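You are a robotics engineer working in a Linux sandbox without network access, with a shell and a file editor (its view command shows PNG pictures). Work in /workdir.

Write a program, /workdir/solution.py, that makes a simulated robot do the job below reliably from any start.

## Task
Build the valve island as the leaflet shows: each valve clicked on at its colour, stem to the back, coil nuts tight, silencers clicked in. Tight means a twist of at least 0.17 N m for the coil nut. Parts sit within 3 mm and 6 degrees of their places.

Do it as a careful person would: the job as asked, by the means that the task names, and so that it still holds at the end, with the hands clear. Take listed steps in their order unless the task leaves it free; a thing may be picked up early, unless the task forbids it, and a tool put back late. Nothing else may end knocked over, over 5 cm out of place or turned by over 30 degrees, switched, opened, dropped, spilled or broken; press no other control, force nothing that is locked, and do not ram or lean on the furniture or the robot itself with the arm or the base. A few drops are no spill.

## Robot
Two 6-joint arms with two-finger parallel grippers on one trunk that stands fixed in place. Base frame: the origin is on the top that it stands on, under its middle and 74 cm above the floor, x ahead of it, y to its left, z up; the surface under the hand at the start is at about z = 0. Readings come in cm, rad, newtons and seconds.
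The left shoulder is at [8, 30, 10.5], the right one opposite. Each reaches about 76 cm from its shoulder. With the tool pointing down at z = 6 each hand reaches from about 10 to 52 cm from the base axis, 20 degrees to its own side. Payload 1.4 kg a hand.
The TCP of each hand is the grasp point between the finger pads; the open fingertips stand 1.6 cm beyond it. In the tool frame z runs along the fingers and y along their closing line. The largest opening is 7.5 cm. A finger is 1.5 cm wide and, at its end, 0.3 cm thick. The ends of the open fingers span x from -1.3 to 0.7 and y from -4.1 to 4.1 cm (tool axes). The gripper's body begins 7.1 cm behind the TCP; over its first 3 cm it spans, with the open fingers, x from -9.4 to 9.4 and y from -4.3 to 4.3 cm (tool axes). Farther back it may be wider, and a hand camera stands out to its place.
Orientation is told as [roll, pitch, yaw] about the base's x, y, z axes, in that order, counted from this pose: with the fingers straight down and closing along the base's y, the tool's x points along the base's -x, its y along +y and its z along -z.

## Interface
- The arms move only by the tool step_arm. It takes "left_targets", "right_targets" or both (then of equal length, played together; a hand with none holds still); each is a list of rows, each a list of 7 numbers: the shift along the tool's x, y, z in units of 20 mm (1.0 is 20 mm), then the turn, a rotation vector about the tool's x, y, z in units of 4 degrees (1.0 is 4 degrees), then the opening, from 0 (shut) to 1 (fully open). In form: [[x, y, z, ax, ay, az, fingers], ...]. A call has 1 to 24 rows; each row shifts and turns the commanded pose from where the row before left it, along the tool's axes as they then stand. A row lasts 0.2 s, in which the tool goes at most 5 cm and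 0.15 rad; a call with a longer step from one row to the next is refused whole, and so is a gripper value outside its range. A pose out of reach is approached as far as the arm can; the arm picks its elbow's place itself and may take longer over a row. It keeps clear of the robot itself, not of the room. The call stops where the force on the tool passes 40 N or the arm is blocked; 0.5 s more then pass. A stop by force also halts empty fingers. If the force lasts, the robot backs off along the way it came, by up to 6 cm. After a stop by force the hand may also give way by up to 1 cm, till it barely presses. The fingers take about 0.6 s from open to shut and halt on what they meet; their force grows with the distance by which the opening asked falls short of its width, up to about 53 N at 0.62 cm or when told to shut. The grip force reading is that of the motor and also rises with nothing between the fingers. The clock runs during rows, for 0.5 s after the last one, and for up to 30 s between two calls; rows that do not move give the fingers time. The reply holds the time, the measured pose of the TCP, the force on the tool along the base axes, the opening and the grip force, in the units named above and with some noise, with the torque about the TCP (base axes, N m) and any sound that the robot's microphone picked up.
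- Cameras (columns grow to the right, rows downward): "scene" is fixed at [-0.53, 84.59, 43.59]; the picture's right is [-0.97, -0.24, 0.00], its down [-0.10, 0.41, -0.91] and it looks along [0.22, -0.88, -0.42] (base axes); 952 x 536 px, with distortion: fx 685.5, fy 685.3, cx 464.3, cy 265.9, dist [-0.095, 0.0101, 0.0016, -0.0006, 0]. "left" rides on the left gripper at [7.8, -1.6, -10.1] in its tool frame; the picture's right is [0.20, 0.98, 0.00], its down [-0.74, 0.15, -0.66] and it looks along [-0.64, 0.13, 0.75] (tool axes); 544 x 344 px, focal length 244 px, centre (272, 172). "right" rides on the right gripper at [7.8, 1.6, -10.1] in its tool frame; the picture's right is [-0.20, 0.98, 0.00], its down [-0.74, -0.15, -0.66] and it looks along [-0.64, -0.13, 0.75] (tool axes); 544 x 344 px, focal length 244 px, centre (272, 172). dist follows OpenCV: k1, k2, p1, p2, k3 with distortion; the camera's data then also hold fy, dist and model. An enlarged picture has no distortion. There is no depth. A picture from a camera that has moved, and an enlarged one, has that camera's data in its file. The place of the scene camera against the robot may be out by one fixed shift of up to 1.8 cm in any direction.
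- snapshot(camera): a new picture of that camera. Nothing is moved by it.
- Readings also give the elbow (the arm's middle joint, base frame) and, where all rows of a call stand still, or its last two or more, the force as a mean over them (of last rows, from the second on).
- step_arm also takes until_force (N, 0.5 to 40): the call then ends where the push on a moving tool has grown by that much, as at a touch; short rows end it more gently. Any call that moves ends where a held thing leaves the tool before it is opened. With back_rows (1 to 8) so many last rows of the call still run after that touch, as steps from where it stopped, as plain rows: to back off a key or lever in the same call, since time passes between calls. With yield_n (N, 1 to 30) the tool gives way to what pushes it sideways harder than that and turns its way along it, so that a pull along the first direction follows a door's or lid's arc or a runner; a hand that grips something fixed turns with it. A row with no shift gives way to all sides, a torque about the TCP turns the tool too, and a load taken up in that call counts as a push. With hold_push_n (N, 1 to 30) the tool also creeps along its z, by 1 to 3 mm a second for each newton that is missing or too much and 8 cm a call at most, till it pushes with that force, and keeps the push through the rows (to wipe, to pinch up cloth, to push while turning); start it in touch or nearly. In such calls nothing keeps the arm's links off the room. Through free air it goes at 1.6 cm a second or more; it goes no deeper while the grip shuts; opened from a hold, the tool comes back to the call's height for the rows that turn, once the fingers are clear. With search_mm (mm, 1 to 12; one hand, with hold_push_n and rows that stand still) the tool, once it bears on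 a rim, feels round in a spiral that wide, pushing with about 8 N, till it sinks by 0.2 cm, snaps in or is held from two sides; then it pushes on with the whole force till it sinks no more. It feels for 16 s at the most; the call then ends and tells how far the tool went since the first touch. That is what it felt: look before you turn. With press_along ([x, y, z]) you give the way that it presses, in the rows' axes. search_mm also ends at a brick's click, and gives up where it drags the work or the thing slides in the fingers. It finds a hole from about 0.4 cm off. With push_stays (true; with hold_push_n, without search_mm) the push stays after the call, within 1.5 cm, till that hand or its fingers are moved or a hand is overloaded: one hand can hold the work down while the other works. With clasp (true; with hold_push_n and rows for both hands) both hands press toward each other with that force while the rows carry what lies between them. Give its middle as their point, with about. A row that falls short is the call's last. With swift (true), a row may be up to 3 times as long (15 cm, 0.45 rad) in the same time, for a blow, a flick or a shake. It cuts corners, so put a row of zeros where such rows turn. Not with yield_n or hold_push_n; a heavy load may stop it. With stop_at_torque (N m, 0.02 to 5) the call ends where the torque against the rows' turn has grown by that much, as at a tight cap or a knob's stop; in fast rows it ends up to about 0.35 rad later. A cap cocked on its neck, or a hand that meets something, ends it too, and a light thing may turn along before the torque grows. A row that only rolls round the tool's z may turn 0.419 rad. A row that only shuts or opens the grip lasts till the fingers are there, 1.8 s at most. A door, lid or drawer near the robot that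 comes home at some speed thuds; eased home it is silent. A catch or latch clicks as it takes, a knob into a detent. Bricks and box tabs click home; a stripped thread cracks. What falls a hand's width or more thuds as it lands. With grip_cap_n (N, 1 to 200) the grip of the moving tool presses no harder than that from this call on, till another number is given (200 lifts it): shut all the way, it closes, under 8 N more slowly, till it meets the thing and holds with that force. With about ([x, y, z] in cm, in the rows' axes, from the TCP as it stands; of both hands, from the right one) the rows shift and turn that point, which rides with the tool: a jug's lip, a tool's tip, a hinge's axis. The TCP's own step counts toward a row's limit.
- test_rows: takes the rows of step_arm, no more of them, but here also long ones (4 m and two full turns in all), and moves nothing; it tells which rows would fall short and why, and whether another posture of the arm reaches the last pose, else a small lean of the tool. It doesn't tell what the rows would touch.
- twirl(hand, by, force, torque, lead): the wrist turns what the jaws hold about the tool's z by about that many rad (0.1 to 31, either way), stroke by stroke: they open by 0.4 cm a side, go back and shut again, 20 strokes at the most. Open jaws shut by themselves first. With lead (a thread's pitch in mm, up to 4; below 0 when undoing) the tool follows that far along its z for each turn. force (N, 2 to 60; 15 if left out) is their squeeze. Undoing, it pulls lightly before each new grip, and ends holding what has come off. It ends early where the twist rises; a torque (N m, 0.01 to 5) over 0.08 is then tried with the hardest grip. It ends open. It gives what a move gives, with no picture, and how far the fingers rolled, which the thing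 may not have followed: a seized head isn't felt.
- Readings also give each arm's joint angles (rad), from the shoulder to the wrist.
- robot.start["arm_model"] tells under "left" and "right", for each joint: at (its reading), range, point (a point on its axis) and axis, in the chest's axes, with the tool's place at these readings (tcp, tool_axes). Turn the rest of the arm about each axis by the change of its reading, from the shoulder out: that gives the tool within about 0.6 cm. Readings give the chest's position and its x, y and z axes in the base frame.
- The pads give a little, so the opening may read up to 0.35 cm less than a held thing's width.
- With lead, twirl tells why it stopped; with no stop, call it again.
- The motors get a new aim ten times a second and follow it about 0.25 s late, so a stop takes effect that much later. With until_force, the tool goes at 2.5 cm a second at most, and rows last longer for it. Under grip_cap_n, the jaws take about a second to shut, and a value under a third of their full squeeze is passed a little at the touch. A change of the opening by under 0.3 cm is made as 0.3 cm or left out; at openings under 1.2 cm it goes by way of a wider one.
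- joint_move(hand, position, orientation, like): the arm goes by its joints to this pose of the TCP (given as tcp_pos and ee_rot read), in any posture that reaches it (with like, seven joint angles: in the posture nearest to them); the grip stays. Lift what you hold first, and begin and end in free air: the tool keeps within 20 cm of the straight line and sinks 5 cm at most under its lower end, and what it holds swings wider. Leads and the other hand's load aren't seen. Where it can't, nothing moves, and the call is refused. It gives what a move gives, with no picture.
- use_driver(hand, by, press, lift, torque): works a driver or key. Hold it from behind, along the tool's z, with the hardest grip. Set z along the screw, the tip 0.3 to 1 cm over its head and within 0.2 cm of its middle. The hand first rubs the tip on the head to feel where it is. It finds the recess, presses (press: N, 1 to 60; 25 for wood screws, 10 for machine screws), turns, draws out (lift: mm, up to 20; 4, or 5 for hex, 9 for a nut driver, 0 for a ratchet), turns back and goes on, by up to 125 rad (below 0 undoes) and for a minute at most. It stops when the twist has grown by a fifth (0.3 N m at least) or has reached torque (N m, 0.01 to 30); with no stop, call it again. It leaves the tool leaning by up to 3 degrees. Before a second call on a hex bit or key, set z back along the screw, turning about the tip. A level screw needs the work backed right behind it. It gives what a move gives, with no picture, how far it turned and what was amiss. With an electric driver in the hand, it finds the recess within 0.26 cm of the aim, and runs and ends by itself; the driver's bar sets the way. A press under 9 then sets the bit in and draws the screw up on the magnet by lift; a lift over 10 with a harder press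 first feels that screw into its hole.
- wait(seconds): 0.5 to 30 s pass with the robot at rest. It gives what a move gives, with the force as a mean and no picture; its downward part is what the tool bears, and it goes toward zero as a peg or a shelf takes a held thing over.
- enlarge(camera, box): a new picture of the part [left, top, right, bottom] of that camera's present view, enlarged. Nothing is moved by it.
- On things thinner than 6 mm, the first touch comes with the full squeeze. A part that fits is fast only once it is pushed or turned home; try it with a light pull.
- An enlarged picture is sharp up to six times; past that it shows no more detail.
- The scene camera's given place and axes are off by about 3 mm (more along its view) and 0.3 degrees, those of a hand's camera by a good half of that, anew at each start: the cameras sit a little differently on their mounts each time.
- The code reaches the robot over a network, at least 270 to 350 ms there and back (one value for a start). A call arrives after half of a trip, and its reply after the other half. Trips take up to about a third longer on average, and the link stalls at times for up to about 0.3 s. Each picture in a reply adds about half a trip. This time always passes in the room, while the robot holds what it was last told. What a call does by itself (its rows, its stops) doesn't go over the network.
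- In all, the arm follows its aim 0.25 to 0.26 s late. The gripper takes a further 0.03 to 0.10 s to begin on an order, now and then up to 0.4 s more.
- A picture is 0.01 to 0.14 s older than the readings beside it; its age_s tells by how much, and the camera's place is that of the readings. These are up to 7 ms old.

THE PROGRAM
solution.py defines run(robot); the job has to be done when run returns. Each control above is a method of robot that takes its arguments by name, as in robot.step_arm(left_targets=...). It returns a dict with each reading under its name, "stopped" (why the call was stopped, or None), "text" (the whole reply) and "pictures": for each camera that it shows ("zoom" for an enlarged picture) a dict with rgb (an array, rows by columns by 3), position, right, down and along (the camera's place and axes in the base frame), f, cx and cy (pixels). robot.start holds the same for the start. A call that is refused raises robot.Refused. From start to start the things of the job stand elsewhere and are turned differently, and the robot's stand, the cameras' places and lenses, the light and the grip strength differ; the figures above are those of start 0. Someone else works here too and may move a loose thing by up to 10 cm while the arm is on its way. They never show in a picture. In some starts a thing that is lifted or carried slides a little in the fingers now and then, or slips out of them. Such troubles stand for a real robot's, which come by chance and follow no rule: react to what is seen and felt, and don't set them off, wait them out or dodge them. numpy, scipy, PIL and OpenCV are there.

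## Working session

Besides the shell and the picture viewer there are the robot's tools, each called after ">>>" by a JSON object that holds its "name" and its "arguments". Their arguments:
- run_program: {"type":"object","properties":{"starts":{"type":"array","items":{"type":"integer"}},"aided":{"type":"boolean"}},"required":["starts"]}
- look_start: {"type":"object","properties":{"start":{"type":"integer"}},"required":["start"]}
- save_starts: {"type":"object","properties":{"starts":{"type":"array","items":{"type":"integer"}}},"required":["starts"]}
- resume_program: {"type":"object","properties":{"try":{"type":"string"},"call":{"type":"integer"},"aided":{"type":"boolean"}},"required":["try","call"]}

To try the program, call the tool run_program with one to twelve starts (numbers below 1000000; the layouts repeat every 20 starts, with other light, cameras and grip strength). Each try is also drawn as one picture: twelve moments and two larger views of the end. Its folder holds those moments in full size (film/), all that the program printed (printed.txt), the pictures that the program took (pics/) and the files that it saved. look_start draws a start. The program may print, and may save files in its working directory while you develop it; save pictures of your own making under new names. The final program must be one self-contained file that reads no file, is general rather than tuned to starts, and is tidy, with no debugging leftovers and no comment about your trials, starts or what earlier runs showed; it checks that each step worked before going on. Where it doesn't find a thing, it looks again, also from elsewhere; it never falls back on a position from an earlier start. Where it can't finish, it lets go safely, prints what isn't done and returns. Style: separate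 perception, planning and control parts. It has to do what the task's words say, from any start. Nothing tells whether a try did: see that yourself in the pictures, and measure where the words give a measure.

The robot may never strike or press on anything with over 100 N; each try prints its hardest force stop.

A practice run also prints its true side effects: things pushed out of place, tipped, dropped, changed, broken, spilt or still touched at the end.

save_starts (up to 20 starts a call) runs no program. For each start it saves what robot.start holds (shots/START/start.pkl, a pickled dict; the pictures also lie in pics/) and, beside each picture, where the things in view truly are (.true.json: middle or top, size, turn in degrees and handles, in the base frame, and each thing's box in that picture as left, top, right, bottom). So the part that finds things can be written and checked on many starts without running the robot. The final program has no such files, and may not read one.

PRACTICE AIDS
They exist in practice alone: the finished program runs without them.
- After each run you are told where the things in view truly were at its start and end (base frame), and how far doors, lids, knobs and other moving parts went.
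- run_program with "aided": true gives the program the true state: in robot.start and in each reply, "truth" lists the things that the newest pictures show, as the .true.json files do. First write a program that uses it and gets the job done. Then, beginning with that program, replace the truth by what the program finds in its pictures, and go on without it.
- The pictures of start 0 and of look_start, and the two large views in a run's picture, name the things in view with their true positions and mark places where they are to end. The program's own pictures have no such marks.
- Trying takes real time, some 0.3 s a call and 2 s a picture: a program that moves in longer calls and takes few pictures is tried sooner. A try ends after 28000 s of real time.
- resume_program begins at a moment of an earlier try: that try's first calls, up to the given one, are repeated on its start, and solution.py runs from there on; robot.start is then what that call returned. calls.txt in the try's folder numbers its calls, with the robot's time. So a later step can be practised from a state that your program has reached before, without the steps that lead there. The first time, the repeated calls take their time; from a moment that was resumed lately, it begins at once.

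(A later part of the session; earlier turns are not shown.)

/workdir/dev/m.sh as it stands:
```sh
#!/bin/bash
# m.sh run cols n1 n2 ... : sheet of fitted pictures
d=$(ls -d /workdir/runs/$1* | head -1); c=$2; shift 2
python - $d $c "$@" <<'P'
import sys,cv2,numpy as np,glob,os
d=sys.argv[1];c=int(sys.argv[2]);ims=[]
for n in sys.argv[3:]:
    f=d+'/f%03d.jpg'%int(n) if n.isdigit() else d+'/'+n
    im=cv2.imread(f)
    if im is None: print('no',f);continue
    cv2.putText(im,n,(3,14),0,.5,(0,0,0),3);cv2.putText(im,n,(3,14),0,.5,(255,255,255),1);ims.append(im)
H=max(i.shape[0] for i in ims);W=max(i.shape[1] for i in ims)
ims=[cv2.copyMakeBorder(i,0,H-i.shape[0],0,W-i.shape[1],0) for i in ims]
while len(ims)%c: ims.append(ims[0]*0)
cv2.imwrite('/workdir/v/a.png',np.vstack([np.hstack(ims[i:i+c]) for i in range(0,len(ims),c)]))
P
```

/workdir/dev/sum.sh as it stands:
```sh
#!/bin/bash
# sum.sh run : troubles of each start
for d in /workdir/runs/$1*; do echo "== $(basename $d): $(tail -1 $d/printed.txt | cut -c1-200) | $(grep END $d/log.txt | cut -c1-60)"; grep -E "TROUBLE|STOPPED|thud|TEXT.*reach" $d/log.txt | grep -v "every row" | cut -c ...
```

>>> {"name": "run_program", "arguments": {"starts": [13,14,21,1,5,6,11,25,22,23,24,27], "aided": true}}

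```text
start 13: the program ran to its end; ended at 2057 s after 899 calls; force stops 0; side effects: none; picture: runs/039_start13/film.png
truly, at the start (base frame, cm): black gasket middle [48.2, 8.8, 1.6], turned -90.0 degrees; solenoid coil middle [34.4, -20.9, 1.4], turned -83.0 degrees; black gasket middle [48.2, 2.8, 1.6], turned -90.0 degrees; solenoid coil middle [26.2, -20.2, 1.4], turned 73.0 degrees; black gasket middle [48.2, -3.2, 1.6], turned -90.0 degrees; solenoid coil middle [42.7, -18.8, 1.4], turned 166.0 degrees; red valve middle [35.3, -9.6, 1.6], turned 118.0 degrees; coil nut middle [22.1, 18.5, 0.7], turned -160.0 degrees; yellow valve middle [40.0, 14.6, 3.4], turned -113.0 degrees; coil nut middle [23.3, 10.6, 0.7], turned -27.0 degrees; blue valve middle [38.9, 5.3, 1.6], turned -105.0 degrees; coil nut middle [46.4, 20.8, 0.7], turned 136.0 degrees; silencer middle [51.9, -12.0, 0.9], turned -92.0 degrees; silencer middle [48.2, -14.2, 2.9], turned -90.0 degrees; valve ball middle [43.7, 36.0, 2.1], turned -90.0 degrees; valve ball middle [43.7, 40.4, 2.1], turned -90.0 degrees
truly, at the end (base frame, cm): black gasket middle [29.2, -8.0, 2.8], turned -91.0 degrees; solenoid coil middle [30.2, -8.0, 7.4], turned -91.0 degrees; black gasket middle [29.2, -2.2, 2.8], turned -90.0 degrees; solenoid coil middle [30.2, 3.6, 7.4], turned -91.0 degrees; black gasket middle [29.2, 3.6, 2.8], turned -90.0 degrees; solenoid coil middle [30.2, -2.2, 7.4], turned -91.0 degrees; red valve middle [29.2, 3.6, 6.4], turned -91.0 degrees; coil nut middle [30.2, 3.6, 9.5], turned -110.0 degrees; yellow valve middle [29.2, -2.2, 6.4], turned -91.0 degrees; coil nut middle [30.2, -8.0, 9.5], turned -162.0 degrees; blue valve middle [29.2,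 -8.0, 6.4], turned -91.0 degrees; coil nut middle [30.2, -2.2, 9.5], turned -30.0 degrees; silencer middle [29.2, 8.6, 3.7], turned 52.0 degrees; silencer middle [29.2, -13.0, 3.7], turned -91.0 degrees; filter bowl middle [25.7, -52.0, 8.2], turned -90.0 degrees; bowl guard middle [25.7, -52.0, 7.7], turned -90.0 degrees
The valve island is built.

start 14: the program ran to its end; ended at 2041 s after 888 calls; force stops 0; side effects: none; picture: runs/039_start14/film.png
truly, at the start (base frame, cm): black gasket middle [48.2, 23.8, 1.6], turned -90.0 degrees; solenoid coil middle [12.9, 2.0, 1.4], turned -112.0 degrees; black gasket middle [48.4, 17.7, 1.6], turned -90.0 degrees; solenoid coil middle [38.9, -7.8, 1.4], turned 59.0 degrees; black gasket middle [48.2, 11.8, 1.6], turned -90.0 degrees; solenoid coil middle [33.2, -3.0, 1.4], turned -118.0 degrees; red valve middle [41.1, 7.4, 1.6], turned -59.0 degrees; coil nut middle [11.8, 20.6, 0.7], turned -138.0 degrees; yellow valve middle [32.5, 32.0, 3.4], turned -72.0 degrees; coil nut middle [20.7, 34.6, 0.7], turned 166.0 degrees; blue valve middle [37.8, 17.7, 1.6], turned 173.0 degrees; coil nut middle [46.8, 36.0, 0.7], turned -121.0 degrees; silencer middle [48.2, 5.8, 2.9], turned -90.0 degrees; silencer middle [43.4, 1.3, 0.9], turned 55.0 degrees; air filter leaflet middle [52.6, -39.0, 13.3], turned -90.0 degrees; baffle nut middle [25.7, -37.0, 9.4], turned -90.0 degrees
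truly, at the end (base frame, cm): black gasket middle [29.2, 18.6, 2.8], turned -91.0 degrees; solenoid coil middle [30.2, 12.8, 7.4], turned -88.0 degrees; black gasket middle [29.2, 7.0, 2.8], turned -91.0 degrees; solenoid coil middle [30.2, 7.0, 7.4], turned -91.0 degrees; black gasket middle [29.2, 12.8, 2.8], turned -90.0 degrees; solenoid coil middle [30.2, 18.6, 7.4], turned -91.0 degrees; red valve middle [29.2, 18.6, 6.4], turned -91.0 degrees; coil nut middle [30.2, 7.0, 9.5], turned -118.0 degrees; yellow valve middle [29.2, 12.8, 6.4], turned -90.0 degrees; coil nut middle [30.2, 12.8, 9.4], turned 28.0 degrees; blue valve middle [29.2, 7.0, 6.4], turned -91.0 degrees; coil nut middle [30.2, 18.6, 9.4], turned -129.0 degrees; silencer middle [29.2, 23.6, 3.7], turned -140.0 degrees; silencer middle [29.2, 2.0, 3.7], turned -146.0 degrees; baffle nut middle [25.7, -37.0, 9.4], turned -90.0 degrees; filter bowl middle [25.7, -37.0, 8.2], turned -90.0 degrees
The valve island is built.

start 21: the program ran to its end; ended at 991 s after 502 calls; force stops 0; side effects: none; picture: runs/039_start21/film.png
truly, at the start (base frame, cm): black gasket middle [43.3, 28.5, 1.6], turned -88.0 degrees; solenoid coil middle [10.0, 13.9, 1.4], turned -28.0 degrees; black gasket middle [43.2, 22.8, 1.6], turned -90.0 degrees; solenoid coil middle [20.7, 3.6, 1.4], turned -113.0 degrees; black gasket middle [43.2, 16.8, 1.6], turned -90.0 degrees; red valve middle [33.2, 10.2, 3.4], turned -89.0 degrees; coil nut middle [12.7, 37.1, 0.7], turned -101.0 degrees; yellow valve middle [31.0, 34.4, 1.6], turned -100.0 degrees; coil nut middle [19.2, 45.3, 0.7], turned 67.0 degrees; blue valve middle [33.7, 19.5, 1.6], turned 50.0 degrees; coil nut middle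 [31.8, 42.7, 0.7], turned 66.0 degrees; silencer middle [43.2, 10.8, 2.9], turned -90.0 degrees; silencer middle [39.3, 5.3, 0.9], turned -106.0 degrees; filter bowl middle [20.7, -32.0, 8.2], turned -90.0 degrees; bowl guard middle [20.7, -32.0, 7.7], turned -90.0 degrees; swirl ring middle [20.7, -32.0, 4.8], turned -90.0 degrees
truly, at the end (base frame, cm): black gasket middle [43.3, 28.5, 1.6], turned -88.0 degrees; solenoid coil middle [10.0, 13.9, 1.4], turned -28.0 degrees; black gasket middle [24.2, 17.8, 2.8], turned -90.0 degrees; solenoid coil middle [20.7, 3.6, 1.4], turned -113.0 degrees; black gasket middle [24.2, 23.6, 2.8], turned -91.0 degrees; solenoid coil middle [23.4, -1.2, 1.4], turned -88.0 degrees; red valve middle [33.2, 10.2, 3.4], turned -89.0 degrees; coil nut middle [12.7, 37.1, 0.7], turned -101.0 degrees; yellow valve middle [31.0, 34.4, 1.6], turned -100.0 degrees; coil nut middle [19.2, 45.3, 0.7], turned 67.0 degrees; blue valve middle [33.7, 19.5, 1.6], turned 50.0 degrees; coil nut middle [31.8, 42.7, 0.7], turned 66.0 degrees; silencer middle [43.2, 10.8, 2.9], turned -90.0 degrees; silencer middle [39.3, 5.3, 0.9], turned -106.0 degrees; scrap tray middle [21.7, -48.5, 1.5], turned -90.0 degrees; filter bowl middle [20.7, -32.0, 8.2], turned -90.0 degrees
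Not done: a gasket was not found; not mounted: 1 x gasket; not mounted: 1 x red valve; not mounted: 1 x yellow valve; not mounted: 1 x blue valve; not mounted: 3 x coil; not mounted: 3 x coil nut; not mounted: 2 x silencer

start 1: the program ran to its end; ended at 821 s after 423 calls; force stops 0; side effects: island yellow is still touched; picture: runs/039_start1/film.png
truly, at the start (base frame, cm): black gasket middle [43.3, 28.5, 1.6], turned -88.0 degrees; black gasket middle [43.2, 22.8, 1.6], turned -90.0 degrees; solenoid coil middle [20.7, 3.6, 1.4], turned -113.0 degrees; black gasket middle [43.2, 16.8, 1.6], turned -90.0 degrees; solenoid coil middle [23.4, -1.2, 1.4], turned -88.0 degrees; red valve middle [33.2, 10.2, 3.4], turned -89.0 degrees; coil nut middle [12.7, 37.1, 0.7], turned -101.0 degrees; yellow valve middle [31.0, 34.4, 1.6], turned -100.0 degrees; coil nut middle [19.2, 45.3, 0.7], turned 67.0 degrees; blue valve middle [33.7, 19.5, 1.6], turned 50.0 degrees; coil nut middle [31.8, 42.7, 0.7], turned 66.0 degrees; silencer middle [43.2, 10.8, 2.9], turned -90.0 degrees; silencer middle [39.3, 5.3, 0.9], turned -106.0 degrees; filter bowl middle [20.7, -32.0, 8.2], turned -90.0 degrees; bowl guard middle [20.7, -32.0, 7.7], turned -90.0 degrees; air filter leaflet middle [47.6, -34.0, 13.3], turned -90.0 degrees
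truly, at the end (base frame, cm): black gasket middle [24.2, 17.8, 2.8], turned -90.0 degrees; black gasket middle [24.2, 23.6, 2.8], turned -90.0 degrees; solenoid coil middle [20.7, 3.6, 1.4], turned -113.0 degrees; black gasket middle [24.2, 12.0, 2.8], turned -90.0 degrees; solenoid coil middle [23.4, -1.2, 1.4], turned -88.0 degrees; red valve middle [24.2, 26.2, 6.3], turned -91.0 degrees; coil nut middle [12.7, 37.1, 0.7], turned -101.0 degrees; yellow valve middle [26.9, 47.5, 22.2], turned -103.0 degrees; coil nut middle [19.2, 45.3, 0.7], turned 67.0 degrees; blue valve middle [33.7, 19.5, 1.6], turned 50.0 degrees; coil nut middle [31.8, 42.7, 0.7], turned 66.0 degrees; silencer middle [39.3, 5.3, 0.9], turned -106.0 degrees; baffle nut middle [20.7, -32.0, 9.4], turned -90.0 degrees; scrap tray middle [21.7, -48.5, 1.5], turned -90.0 degrees; filter bowl middle [20.7, -32.0, 8.2], turned -90.0 degrees; bowl guard middle [20.7, -32.0, 7.7], turned -90.0 degrees
Not done: the yellow valve is not where it was; not mounted: 1 x yellow valve; not mounted: 1 x blue valve; not mounted: 3 x coil; not mounted: 3 x coil nut; not mounted: 2 x silencer

start 5: the program ran to its end; ended at 2075 s after 880 calls; force stops 0; side effects: none; picture: runs/039_start5/film.png
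truly, at the start (base frame, cm): black gasket middle [43.2, 3.8, 1.6], turned -90.0 degrees; solenoid coil middle [11.1, -9.7, 1.4], turned -176.0 degrees; black gasket middle [43.2, -2.2, 1.6], turned -90.0 degrees; solenoid coil middle [31.7, -27.1, 1.4], turned 38.0 degrees; black gasket middle [43.2, -8.2, 1.6], turned -90.0 degrees; solenoid coil middle [32.7, -5.0, 1.4], turned -157.0 degrees; red valve middle [35.9, -10.7, 3.4], turned -89.0 degrees; coil nut middle [2.9, 16.5, 0.7], turned -3.0 degrees; yellow valve middle [23.9, 14.5, 1.6], turned -2.0 degrees; coil nut middle [37.6, 24.3, 0.7], turned -37.0 degrees; blue valve middle [33.4, 3.1, 1.6], turned -151.0 degrees; coil nut middle [43.0, 13.0, 0.7], turned 48.0 degrees; silencer middle [43.2, -14.2, 2.9], turned -90.0 degrees; silencer middle [46.9, -17.7, 0.9], turned 81.0 degrees; valve ball middle [38.7, 31.0, 2.1], turned -90.0 degrees; valve ball middle [38.7, 35.4, 2.1], turned -90.0 degrees
truly, at the end (base frame, cm): solenoid coil middle [25.2, -1.4, 7.4], turned -92.0 degrees; black gasket middle [24.2, -13.0, 2.8], turned -90.0 degrees; solenoid coil middle [25.2, -7.3, 7.4], turned -91.0 degrees; black gasket middle [24.2, -1.4, 2.8], turned -89.0 degrees; solenoid coil middle [25.2, -13.0, 7.4], turned -91.0 degrees; red valve middle [24.2, -1.4, 6.4], turned -91.0 degrees; coil nut middle [25.2, -13.1, 9.5], turned 151.0 degrees; yellow valve middle [24.2, -7.2, 6.4], turned -91.0 degrees; coil nut middle [25.2, -7.2, 9.5], turned 60.0 degrees; blue valve middle [24.2, -13.0, 6.4], turned -91.0 degrees; coil nut middle [25.2, -1.4, 9.5], turned -30.0 degrees; silencer middle [24.2, 3.6, 3.7], turned 1.0 degrees; silencer middle [24.2, -18.0, 3.7], turned -83.0 degrees; filter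 bowl middle [20.7, -57.0, 8.2], turned -90.0 degrees; bowl guard middle [20.7, -57.0, 7.7], turned -90.0 degrees; clogged element middle [20.7, -57.0, 6.9], turned -90.0 degrees
The valve island is built.

start 6: the program ran to its end; ended at 2041 s after 882 calls; force stops 0; side effects: none; picture: runs/039_start6/film.png
truly, at the start (base frame, cm): black gasket middle [48.2, 8.8, 1.6], turned -90.0 degrees; solenoid coil middle [20.2, -25.5, 1.4], turned -59.0 degrees; black gasket middle [48.2, 2.8, 1.6], turned -90.0 degrees; solenoid coil middle [31.3, -20.5, 1.4], turned -105.0 degrees; black gasket middle [48.2, -3.2, 1.6], turned -90.0 degrees; solenoid coil middle [38.4, -18.9, 1.4], turned -68.0 degrees; red valve middle [39.7, -6.3, 1.6], turned -64.0 degrees; coil nut middle [13.3, 12.0, 0.7], turned -121.0 degrees; yellow valve middle [39.0, 13.9, 1.6], turned -8.0 degrees; coil nut middle [21.8, 19.5, 0.7], turned 11.0 degrees; blue valve middle [40.8, 4.1, 3.4], turned -100.0 degrees; coil nut middle [41.0, 26.6, 0.7], turned -20.0 degrees; silencer middle [44.1, -19.0, 0.9], turned -86.0 degrees; silencer middle [50.3, -19.1, 0.9], turned -39.0 degrees; valve ball middle [43.7, 36.0, 2.1], turned -90.0 degrees; valve ball middle [43.7, 40.4, 2.1], turned -90.0 degrees
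truly, at the end (base frame, cm): black gasket middle [29.2, -8.0, 2.8], turned -90.0 degrees; solenoid coil middle [30.3, 3.6, 7.4], turned -91.0 degrees; black gasket middle [29.2, 3.6, 2.8], turned -90.0 degrees; solenoid coil middle [30.2, -8.0, 7.4], turned -91.0 degrees; black gasket middle [29.2, -2.2, 2.8], turned -90.0 degrees; solenoid coil middle [30.2, -2.3, 7.4], turned -90.0 degrees; red valve middle [29.2, 3.6, 6.4], turned -91.0 degrees; coil nut middle [30.2, -8.0, 9.5], turned -119.0 degrees; yellow valve middle [29.2, -2.2, 6.4], turned -91.0 degrees; coil nut middle [30.2, -2.2, 9.5], turned -40.0 degrees; blue valve middle [29.2, -8.0, 6.4], turned -91.0 degrees; coil nut middle [30.3, 3.6, 9.5], turned -56.0 degrees; silencer middle [29.2, 8.6, 3.7], turned 72.0 degrees; silencer middle [29.2, -13.0, 3.7], turned -45.0 degrees; baffle nut middle [25.7, -52.0, 9.4], turned -90.0 degrees; filter bowl middle [25.7, -52.0, 8.2], turned -90.0 degrees
The valve island is built.

start 11: the program ran to its end; ended at 884 s after 445 calls; force stops 0; side effects: none; picture: runs/039_start11/film.png
truly, at the start (base frame, cm): black gasket middle [38.2, 8.8, 1.6], turned -90.0 degrees; solenoid coil middle [5.7, -14.1, 1.4], turned 161.0 degrees; black gasket middle [38.2, 2.8, 1.6], turned -90.0 degrees; solenoid coil middle [36.7, -24.1, 1.4], turned 107.0 degrees; black gasket middle [38.2, -3.2, 1.6], turned -90.0 degrees; red valve middle [30.3, -6.4, 1.6], turned 97.0 degrees; coil nut middle [22.9, 15.1, 0.7], turned 178.0 degrees; yellow valve middle [29.7, 10.4, 1.6], turned 100.0 degrees; coil nut middle [12.2, 9.9, 0.7], turned 90.0 degrees; blue valve middle [28.9, 1.6, 3.4], turned -73.0 degrees; coil nut middle [27.4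, 22.1, 0.7], turned 48.0 degrees; silencer middle [41.8, -8.0, 0.9], turned -79.0 degrees; silencer middle [33.0, -18.7, 0.9], turned 6.0 degrees; valve ball middle [33.7, 36.0, 2.1], turned -90.0 degrees; valve ball middle [33.7, 40.4, 2.1], turned -90.0 degrees; red gasket middle [33.7, 45.4, 1.6], turned -90.0 degrees
truly, at the end (base frame, cm): black gasket middle [38.2, 8.8, 1.6], turned -90.0 degrees; solenoid coil middle [5.7, -14.1, 1.4], turned 161.0 degrees; black gasket middle [19.2, -2.2, 2.8], turned -89.0 degrees; solenoid coil middle [36.7, -24.1, 1.4], turned 107.0 degrees; black gasket middle [19.2, 3.6, 2.8], turned -90.0 degrees; red valve middle [30.3, -6.4, 1.6], turned 97.0 degrees; coil nut middle [22.9, 15.1, 0.7], turned 178.0 degrees; yellow valve middle [29.7, 10.4, 1.6], turned 100.0 degrees; coil nut middle [12.2, 9.9, 0.7], turned 90.0 degrees; blue valve middle [28.9, 1.6, 3.4], turned -73.0 degrees; coil nut middle [27.4, 22.1, 0.7], turned 48.0 degrees; silencer middle [33.0, -18.7, 0.9], turned 6.0 degrees; filter bowl middle [15.7, -52.0, 8.2], turned -90.0 degrees; bowl guard middle [15.7, -52.0, 7.7], turned -90.0 degrees; clogged element middle [15.7, -52.0, 6.9], turned -90.0 degrees; air filter leaflet middle [42.6, -54.0, 13.3], turned -90.0 degrees
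Not done: the gasket is not where it was; not mounted: 1 x gasket; not mounted: 1 x red valve; not mounted: 1 x yellow valve; not mounted: 1 x blue valve; not mounted: 3 x coil; not mounted: 3 x coil nut; not mounted: 2 x silencer

start 25: the program ran to its end; ended at 1692 s after 889 calls; force stops 0; side effects: none; picture: runs/039_start25/film.png
truly, at the start (base frame, cm): black gasket middle [43.2, 3.8, 1.6], turned -90.0 degrees; solenoid coil middle [11.1, -9.7, 1.4], turned -176.0 degrees; black gasket middle [43.2, -2.2, 1.6], turned -90.0 degrees; solenoid coil middle [31.7, -27.1, 1.4], turned 38.0 degrees; black gasket middle [43.2, -8.2, 1.6], turned -90.0 degrees; solenoid coil middle [32.7, -5.0, 1.4], turned -157.0 degrees; red valve middle [35.9, -10.7, 3.4], turned -89.0 degrees; coil nut middle [2.9, 16.5, 0.7], turned -3.0 degrees; yellow valve middle [23.9, 14.5, 1.6], turned -2.0 degrees; coil nut middle [37.6, 24.3, 0.7], turned -37.0 degrees; blue valve middle [33.4, 3.1, 1.6], turned -151.0 degrees; coil nut middle [43.0, 13.0, 0.7], turned 48.0 degrees; silencer middle [43.2, -14.2, 2.9], turned -90.0 degrees; silencer middle [46.9, -17.7, 0.9], turned 81.0 degrees; valve ball middle [38.7, 31.0, 2.1], turned -90.0 degrees; valve ball middle [38.7, 35.4, 2.1], turned -90.0 degrees
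truly, at the end (base frame, cm): solenoid coil middle [15.8, 15.9, 1.5], turned -56.0 degrees; black gasket middle [24.2, -1.4, 2.8], turned -91.0 degrees; solenoid coil middle [25.2, -7.2, 7.4], turned -90.0 degrees; solenoid coil middle [25.2, -13.0, 7.4], turned -90.0 degrees; red valve middle [17.3, 15.5, 1.6], turned -56.0 degrees; coil nut middle [2.9, 16.5, 0.7], turned -3.0 degrees; yellow valve middle [24.2, -7.2, 6.4], turned -90.0 degrees; coil nut middle [14.4, 18.0, 1.2], turned 48.0 degrees; blue valve middle [24.2, -13.0, 6.4], turned -90.0 degrees; coil nut middle [43.0, 13.0, 0.7], turned 48.0 degrees; silencer middle [43.2, -14.2, 2.9], turned -90.0 degrees; silencer middle [46.9, -17.7, 0.9], turned 81.0 degrees; filter bowl middle [20.7, -57.0, 8.2], turned -90.0 degrees; bowl guard middle [20.7, -57.0, 7.7], turned -90.0 degrees; clogged element middle [20.7, -57.0, 6.9], turned -90.0 degrees; swirl ring middle [20.7, -57.0, 4.8], turned -90.0 degrees
Not done: a coil nut was not found; not mounted: 3 x coil nut; not mounted: 2 x silencer

start 22: the program ran to its end; ended at 1955 s after 859 calls; force stops 0; side effects: none; picture: runs/039_start22/film.png
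truly, at the start (base frame, cm): black gasket middle [48.2, 23.8, 1.6], turned -90.0 degrees; black gasket middle [48.2, 17.8, 1.6], turned -90.0 degrees; solenoid coil middle [35.1, -9.3, 1.4], turned 121.0 degrees; black gasket middle [48.2, 11.8, 1.6], turned -90.0 degrees; solenoid coil middle [36.9, -2.4, 1.4], turned -87.0 degrees; red valve middle [37.6, 11.9, 3.4], turned -87.0 degrees; coil nut middle [32.7, 36.0, 0.7], turned -151.0 degrees; yellow valve middle [39.2, 26.3, 3.4], turned -90.0 degrees; coil nut middle [19.6, 20.4, 0.7], turned 33.0 degrees; blue valve middle [41.6, 19.6, 1.6], turned 62.0 degrees; coil nut middle [28.5, 31.4, 0.7], turned -95.0 degrees; silencer middle [37.6, 3.4, 0.9], turned -90.0 degrees; silencer middle [43.8, 1.6, 0.9], turned -120.0 degrees; air filter leaflet middle [52.6, -39.0, 13.3], turned -90.0 degrees; baffle nut middle [25.7, -37.0, 9.4], turned -90.0 degrees; filter bowl middle [25.7, -37.0, 8.2], turned -90.0 degrees
truly, at the end (base frame, cm): black gasket middle [29.2, 18.5, 2.8], turned -90.0 degrees; solenoid coil middle [30.2, 12.8, 7.4], turned -90.0 degrees; black gasket middle [29.2, 12.8, 2.8], turned -91.0 degrees; solenoid coil middle [30.2, 7.0, 7.4], turned -91.0 degrees; black gasket middle [29.2, 7.0, 2.8], turned -90.0 degrees; solenoid coil middle [30.2, 18.6, 7.4], turned -90.0 degrees; red valve middle [29.2, 18.6, 6.4], turned -90.0 degrees; coil nut middle [30.2, 12.8, 9.4], turned -129.0 degrees; yellow valve middle [29.2, 12.8, 6.4], turned -90.0 degrees; coil nut middle [30.2, 18.6, 9.4], turned -33.0 degrees; blue valve middle [29.2, 7.0, 6.4], turned -91.0 degrees; coil nut middle [30.2, 7.0, 9.5], turned -131.0 degrees; silencer middle [29.2, 2.0, 3.7], turned -43.0 degrees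; silencer middle [29.2, 23.6, 3.7], turned -1.0 degrees; scrap tray middle [26.7, -53.5, 1.5], turned -90.0 degrees; valve head body middle [29.9, 60.0, 3.3], turned -90.0 degrees
The valve island is built.

start 23: the program ran to its end; ended at 528 s after 274 calls; force stops 0; side effects: none; picture: runs/039_start23/film.png
truly, at the start (base frame, cm): black gasket middle [43.2, 13.8, 1.6], turned -90.0 degrees; solenoid coil middle [10.4, -14.3, 1.4], turned -166.0 degrees; black gasket middle [43.2, 7.8, 1.6], turned -90.0 degrees; solenoid coil middle [40.0, -21.1, 1.4], turned 147.0 degrees; solenoid coil middle [35.5, -11.8, 1.4], turned 154.0 degrees; red valve middle [33.2, 0.8, 1.6], turned -166.0 degrees; coil nut middle [17.8, 24.1, 0.7], turned -58.0 degrees; yellow valve middle [33.7, 16.6, 1.6], turned -175.0 degrees; coil nut middle [23.8, 23.6, 0.7], turned 18.0 degrees; blue valve middle [31.8, 9.1, 3.4], turned -91.0 degrees; coil nut middle [37.9, 24.1, 0.7], turned -161.0 degrees; silencer middle [43.2, -4.2, 2.9], turned -90.0 degrees; silencer middle [44.2, -15.5, 0.9], turned -2.0 degrees; valve ball middle [38.7, 41.0, 2.1], turned -90.0 degrees; new element middle [20.7, -34.0, 1.7], turned -90.0 degrees; valve ball middle [38.7, 45.4, 2.1], turned -90.0 degrees
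truly, at the end (base frame, cm): black gasket middle [24.2, 8.5, 2.8], turned -90.0 degrees; solenoid coil middle [10.4, -14.3, 1.4], turned -166.0 degrees; black gasket middle [24.2, 2.8, 2.8], turned -90.0 degrees; solenoid coil middle [40.0, -21.1, 1.4], turned 147.0 degrees; black gasket middle [24.2, -3.0, 2.8], turned -90.0 degrees; solenoid coil middle [35.5, -11.8, 1.4], turned 154.0 degrees; red valve middle [23.9, 9.1, 4.9], turned -95.0 degrees; coil nut middle [17.8, 24.1, 0.7], turned -58.0 degrees; yellow valve middle [33.7, 16.6, 1.6], turned -175.0 degrees; coil nut middle [23.8, 23.6, 0.7], turned 18.0 degrees; blue valve middle [31.8, 9.1, 3.4], turned -91.0 degrees; coil nut middle [37.9, 24.1, 0.7], turned -161.0 degrees; silencer middle [43.2, -4.2, 2.9], turned -90.0 degrees; silencer middle [44.2, -15.5, 0.9], turned -2.0 degrees; baffle nut middle [20.7, -47.0, 9.4], turned -90.0 degrees; filter bowl middle [20.7, -47.0, 8.2], turned -90.0 degrees
Not done: no red valve can be gripped; not mounted: 1 x red valve; not mounted: 1 x yellow valve; not mounted: 1 x blue valve; not mounted: 3 x coil; not mounted: 3 x coil nut; not mounted: 2 x silencer

start 24: the program ran to its end; ended at 1998 s after 850 calls; force stops 2, the hardest at 40 N; side effects: none; picture: runs/039_start24/film.png
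truly, at the start (base frame, cm): black gasket middle [48.2, 8.8, 1.6], turned -90.0 degrees; solenoid coil middle [20.8, -19.3, 1.4], turned -161.0 degrees; black gasket middle [48.2, 2.8, 1.6], turned -90.0 degrees; solenoid coil middle [32.8, -20.3, 1.4], turned 30.0 degrees; black gasket middle [48.2, -3.2, 1.6], turned -90.0 degrees; solenoid coil middle [42.1, -26.4, 1.4], turned 125.0 degrees; red valve middle [38.4, -4.1, 1.6], turned -153.0 degrees; yellow valve middle [40.3, 11.3, 3.4], turned -63.0 degrees; blue valve middle [38.9, 4.5, 3.4], turned -88.0 degrees; coil nut middle [43.9, 28.0, 0.7], turned 165.0 degrees; silencer middle [48.2, -9.2, 2.9], turned -90.0 degrees; silencer middle [49.1, -22.2, 0.9], turned 90.0 degrees; valve ball middle [43.7, 36.0, 2.1], turned -90.0 degrees; valve ball middle [43.7, 40.4, 2.1], turned -90.0 degrees; red gasket middle [43.7, 45.4, 1.6], turned -90.0 degrees; new element middle [25.7, -39.0, 1.7], turned -90.0 degrees
truly, at the end (base frame, cm): black gasket middle [29.2, 3.6, 2.8], turned -91.0 degrees; solenoid coil middle [30.1, -8.1, 7.4], turned -90.0 degrees; black gasket middle [29.2, -8.0, 2.8], turned -90.0 degrees; solenoid coil middle [30.2, -2.3, 7.4], turned -90.0 degrees; black gasket middle [29.2, -2.2, 2.8], turned -90.0 degrees; solenoid coil middle [30.2, 3.6, 7.4], turned -90.0 degrees; red valve middle [29.2, 3.6, 6.4], turned -91.0 degrees; coil nut middle [30.2, -8.1, 9.5], turned 154.0 degrees; yellow valve middle [29.2, -2.2, 6.4], turned -91.0 degrees; coil nut middle [30.3, 3.6, 9.5], turned -162.0 degrees; blue valve middle [29.2, -8.0, 6.4], turned -91.0 degrees; coil nut middle [30.2, -2.2, 9.4], turned -178.0 degrees; silencer middle [29.2, 8.6, 3.7], turned -89.0 degrees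; silencer middle [29.2, -13.0, 3.7], turned -56.0 degrees; baffle nut middle [25.7, -52.0, 9.4], turned -90.0 degrees; filter bowl middle [25.7, -52.0, 8.2], turned -90.0 degrees
The valve island is built.

start 27: the program ran to its end; ended at 2187 s after 923 calls; force stops 0; side effects: none; picture: runs/039_start27/film.png
truly, at the start (base frame, cm): black gasket middle [48.3, 8.4, 1.6], turned -91.0 degrees; solenoid coil middle [16.4, -15.6, 1.4], turned 117.0 degrees; black gasket middle [48.2, 2.8, 1.6], turned -90.0 degrees; solenoid coil middle [27.3, -24.2, 1.4], turned -92.0 degrees; black gasket middle [48.2, -3.2, 1.6], turned -90.0 degrees; solenoid coil middle [37.8, -15.8, 1.4], turned 174.0 degrees; red valve middle [38.5, -8.4, 3.4], turned -86.0 degrees; coil nut middle [23.0, 15.9, 0.7], turned 156.0 degrees; yellow valve middle [40.2, 8.0, 1.6], turned -103.0 degrees; blue valve middle [37.9, -0.9, 1.6], turned 166.0 degrees; coil nut middle [35.3, 20.2, 0.7], turned -52.0 degrees; silencer middle [42.2, -10.8, 0.9], turned 178.0 degrees; silencer middle [36.5, -23.8, 0.9], turned -10.0 degrees; valve ball middle [43.7, 36.0, 2.1], turned -90.0 degrees; valve ball middle [43.7, 40.4, 2.1], turned -90.0 degrees; red gasket middle [43.7, 45.4, 1.6], turned -90.0 degrees
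truly, at the end (base frame, cm): black gasket middle [29.2, -2.2, 2.8], turned -90.0 degrees; solenoid coil middle [30.2, 3.6, 7.4], turned -91.0 degrees; black gasket middle [29.2, -8.0, 2.8], turned -90.0 degrees; solenoid coil middle [30.2, -8.0, 7.4], turned -91.0 degrees; black gasket middle [29.2, 3.6, 2.8], turned -90.0 degrees; solenoid coil middle [30.2, -2.1, 7.4], turned -91.0 degrees; red valve middle [29.2, 3.6, 6.4], turned -91.0 degrees; coil nut middle [30.2, -8.0, 9.5], turned -28.0 degrees; yellow valve middle [29.2, -2.2, 6.4], turned -91.0 degrees; coil nut middle [30.2, -2.2, 9.5], turned -133.0 degrees; blue valve middle [29.2, -8.0, 6.4], turned -91.0 degrees; coil nut middle [30.2, 3.6, 9.5], turned -74.0 degrees; silencer middle [29.2, 8.6, 3.7], turned -136.0 degrees; silencer middle [29.2, -13.0, 3.7], turned -63.0 degrees; baffle nut middle [25.7, -52.0, 9.4], turned -90.0 degrees; filter bowl middle [25.7, -52.0, 8.2], turned -90.0 degrees
The valve island is built.
```

```bash
cd /workdir; dev/sum.sh 039 14
```

```text
== 039_start1: Not done: the yellow valve is not where it was; not mounted: 1 x yellow valve; not mounted: 1 x blue valve; not mounted: 3 x coil; not mounted: 3 x coil nut; not mounted: 2 x silencer | [821 c423 p104] END real 499 s cpu 61
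[381 c184 p44]    TEXT left hand out of reach, approached as far as the arm can: row 1 (row 1: the arm would meet the robot's body; short by 1.1 cm and 0.017 rad)
[381 c184 p44] TROUBLE the left arm was stopped: out of reach
[381 c185 p44]    TEXT left hand would fall short: row 1 (row 1: the arm would meet the robot's body; short by 2.0 cm and 0.052 rad; another posture of the arm reaches th
[381 c186 p44]    TEXT left hand would fall short: row 1 (row 1: the arm would meet the robot's body; short by 2.0 cm and 0.052 rad; another posture of the arm reaches th
[381 c187 p44]    TEXT left hand would fall short: row 1, 2, 3, 4, 5, 6, 7, 8, 9, 10 (row 1: the arm would meet the robot's body; short by 2.0 cm and 0.052 rad; another p
[381 c188 p44]    TEXT left hand would fall short: row 1 (row 1: the arm would meet the robot's body; short by 1.9 cm and 0.052 rad; another posture of the arm reaches th
[381 c189 p44]    TEXT left hand would fall short: row 1, 2, 3, 4, 5, 6, 7, 8, 9 (row 1: the arm would meet the robot's body; short by 2.1 cm and 0.052 rad; no clear post
[386 c192 p44]    TEXT left hand out of reach, approached as far as the arm can: row 1 (row 1: the arm would meet the robot's body; short by 0.8 cm and 0.017 rad)
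[386 c192 p44] TROUBLE the left arm was stopped: out of reach
[387 c194 p44]    TEXT left hand out of reach, approached as far as the arm can: row 1 (row 1: the arm would meet the robot's body; short by 2.0 cm and 0.052 rad)
[398 c200 p45] TROUBLE the yellow valve is not where it was
[481 c243 p57] TROUBLE the yellow valve is not where it was
[602 c302 p72] TROUBLE the yellow valve is not where it was
[696 c354 p87] TROUBLE a yellow valve was not found
== 039_start11: Not done: the gasket is not where it was; not mounted: 1 x gasket; not mounted: 1 x red valve; not mounted: 1 x yellow valve; not mounted: 1 x blue valve; not mounted: 3 x coil; not mounted: 3 x coil  | [884 c445 p119] END real 505 s cpu 105
[261 c112 p29] TROUBLE the gasket is not where it was
[371 c170 p44] TROUBLE a gasket was not found
[469 c224 p59] TROUBLE a gasket was not found
[562 c278 p74] TROUBLE a gasket was not found
[661 c332 p89] TROUBLE a gasket was not found
[706 c354 p96] TROUBLE the gasket is not where it was
[823 c415 p111] TROUBLE a gasket was not found
[878 c443 p119] TROUBLE the gasket is not where it was
== 039_start13: The valve island is built. | [2057 c899 p132] END real 1018 s cpu 71
[1996 c865 p126] TROUBLE the silencer has moved
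== 039_start14: The valve island is built. | [2040 c888 p131] END real 1067 s cpu 72
== 039_start21: Not done: a gasket was not found; not mounted: 1 x gasket; not mounted: 1 x red valve; not mounted: 1 x yellow valve; not mounted: 1 x blue valve; not mounted: 3 x coil; not mounted: 3 x coil nut; not | [991 c502 p136] END real 516 s cpu 97
[232 c104 p31] TROUBLE the gasket is not where it was
[329 c157 p46] TROUBLE a gasket was not found
[451 c218 p61] TROUBLE a gasket was not found
[560 c275 p76] TROUBLE a gasket was not found
[678 c336 p91] TROUBLE a gasket was not found
[784 c391 p106] TROUBLE a gasket was not found
[885 c446 p121] TROUBLE a gasket was not found
[986 c500 p136] TROUBLE a gasket was not found
== 039_start22: The valve island is built. | [1955 c859 p129] END real 1060 s cpu 78
[183 c68 p21] TROUBLE the gasket cannot be mounted from its grip
[1877 c816 p119] TROUBLE the silencer is not where it was
== 039_start23: Not done: no red valve can be gripped; not mounted: 1 x red valve; not mounted: 1 x yellow valve; not mounted: 1 x blue valve; not mounted: 3 x coil; not mounted: 3 x coil nut; not mounted: 2 x silenc | [527 c274 p70] END real 341 s cpu 53
[322 c152 p36] TROUBLE the red valve has moved
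[377 c181 p40]    STOPPED step_arm stopped in row 7 (left hand): the held thing left the tool; the commanded pose is now the measured one
[377 c181 p40] TROUBLE the left arm was stopped: stopped in row 7 (left hand): the held thing left the tool; the commanded pose is now the measured one
[437 c216 p49] TROUBLE the red valve is not on its seat
[476 c241 p58] TROUBLE no red valve can be gripped
[484 c248 p61] TROUBLE no red valve can be gripped
[492 c255 p64] TROUBLE no red valve can be gripped
[501 c262 p67] TROUBLE no red valve can be gripped
[516 c271 p70] TROUBLE no red valve can be gripped
== 039_start24: The valve island is built. | [1998 c850 p123] END real 999 s cpu 64
[218 c86 p24] TROUBLE the gasket has moved
[222 c88 p24]    STOPPED step_arm stopped in row 15 (right hand): the force on the tool passed its limit at 40 N (the readings are from after the stop); the commanded pos
[225 c90 p24]    STOPPED step_arm stopped in row 9 (right hand): the force on the tool passed its limit at 40 N (the readings are from after the stop); the commanded pose
[337 c156 p35] TROUBLE the red valve is not where it was
== 039_start25: Not done: a coil nut was not found; not mounted: 3 x coil nut; not mounted: 2 x silencer | [1691 c889 p194] END real 840 s cpu 98
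[1041 c521 p102] TROUBLE the coil nut does not go on
[1174 c609 p122] TROUBLE the coil nut does not go on
[1211 c626 p124] TROUBLE the coil nut is not where it was
[1308 c682 p139] TROUBLE a coil nut was not found
[1421 c743 p154] TROUBLE a coil nut was not found
[1526 c799 p169] TROUBLE a coil nut was not found
[1592 c832 p179] TROUBLE the coil nut is not where it was
[1685 c887 p194] TROUBLE a coil nut was not found
== 039_start27: The valve island is built. | [2187 c923 p138] END real 1085 s cpu 89
[234 c98 p26] TROUBLE the gasket cannot be mounted from its grip
[497 c234 p47]    TEXT right hand out of reach, approached as far as the arm can: row 9 (row 9: the arm would meet the robot's body; short by 0.5 cm and 0.0 rad)
[497 c234 p47] TROUBLE the right arm was stopped: out of reach
[1344 c594 p98] TROUBLE the coil nut is not where it was
== 039_start5: The valve island is built. | [2075 c880 p133] END real 1036 s cpu 99
[349 c162 p39] TROUBLE the yellow valve is not where it was
[399 c188 p44] TROUBLE the yellow valve is not where it was
[1517 c640 p103]    TEXT right hand out of reach, approached as far as the arm can: row 4 (row 4: the arm would meet the robot's body; short by 0.4 cm and 0.035 rad)
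[1517 c640 p103] TROUBLE the right arm was stopped: out of reach
[1517 c641 p103]    TEXT right hand would fall short: row 1 (row 1: the arm would meet the robot's body; short by 0.4 cm and 0.0 rad; another posture of the arm reaches t
[1517 c642 p103]    TEXT right hand would fall short: row 1 (row 1: the arm would meet the robot's body; short by 0.6 cm and 0.0 rad; another posture of the arm reaches t
[1517 c643 p103]    TEXT right hand would fall short: row 1 (row 1: the arm would meet the robot's body; short by 0.4 cm and 0.017 rad; another posture of the arm reaches
[1517 c644 p103]    TEXT right hand would fall short: row 1, 3, 4, 5, 6, 7, 8, 9, 10, 11, 12 (row 1: the arm would meet the robot's body; short by 0.8 cm and 0.035 rad; a
[1540 c657 p105] TROUBLE no free route
[1958 c815 p121] TROUBLE the silencer has moved
== 039_start6: The valve island is built. | [2040 c882 p134] END real 1002 s cpu 73
[448 c211 p45] TROUBLE the yellow valve is not where it was
```

```bash
cd /workdir; sed -n '/STATE p2/,$p' runs/039_start21/log.txt | cut -c1-220 | head -12; echo; sed -n '/STATE p2/,$p' runs/039_start11/log.txt | cut -c1-220 | grep -v "\] find" | head -22; dev/m.sh 039_start21 2 31 32 33 34; cp v/a.png v/b.png; dev/m.sh 039_start11 2 29 96 119 30
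```

```text
[221 c97 p28] STATE p2
[232 c104 p31] leaning 0.00 0.19 [-12.13 -11.53  -0.91]
[232 c104 p31] locate failed 0.00 0.06 [22.09  5.    1.59] TRUTH [24.2, 17.8, 2.8] yaw -90.0 tilt 0 err [ -2.11 -12.8   -1.21]
[232 c104 p31] TROUBLE the gasket is not where it was
[237 c107 p32] find gasket [22.09  5.    0.  ] 1 1
[242 c110 p33] find gasket [22.09 14.    0.  ] 1 1
[246 c113 p34] find gasket [22.09 -4.    0.  ] 1 1
[251 c116 p35] find gasket [31.09  5.    0.  ] 1 1
[255 c119 p36] find gasket [13.09  5.    0.  ] 1 1
[262 c122 p37] find gasket [39.18 17.69  0.  ] 1 1
[267 c125 p38] find gasket [17.19 17.34  0.  ] 1 1
[272 c128 p39] find gasket [38.87 37.69  0.  ] 1 1

[242 c104 p26] STATE p2
[261 c112 p29] leaning 0.24 0.29 [  1.53 -21.37  -1.44]
[261 c112 p29] locate failed 0.24 0.45 [ 22.6  -10.13   1.6 ] TRUTH [19.2, -2.2, 2.8] yaw -89.0 tilt 0 err [ 3.4  -7.93 -1.2 ]
[261 c112 p29] TROUBLE the gasket is not where it was
[371 c170 p44] TROUBLE a gasket was not found
[469 c224 p59] TROUBLE a gasket was not found
[562 c278 p74] TROUBLE a gasket was not found
[661 c332 p89] TROUBLE a gasket was not found
[706 c354 p96] leaning 0.34 0.38 [15.05  4.28  0.47]
[706 c354 p96] locate failed 0.34 0.98 [21.34  3.57  2.82] TRUTH [19.2, 3.6, 2.8] yaw -90.0 tilt 0 err [ 2.14 -0.03  0.02]
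[706 c354 p96] TROUBLE the gasket is not where it was
[823 c415 p111] TROUBLE a gasket was not found
[878 c443 p119] leaning 0.47 0.48 [ 0.78 -0.74 -0.11]
[878 c443 p119] locate failed 0.47 0.92 [36.08  8.92  1.64] TRUTH [38.2, 8.8, 1.6] yaw -90.0 tilt 0 err [-2.12  0.12  0.04]
[878 c443 p119] TROUBLE the gasket is not where it was
[884 c445 p119] END real 505 s cpu 105
```

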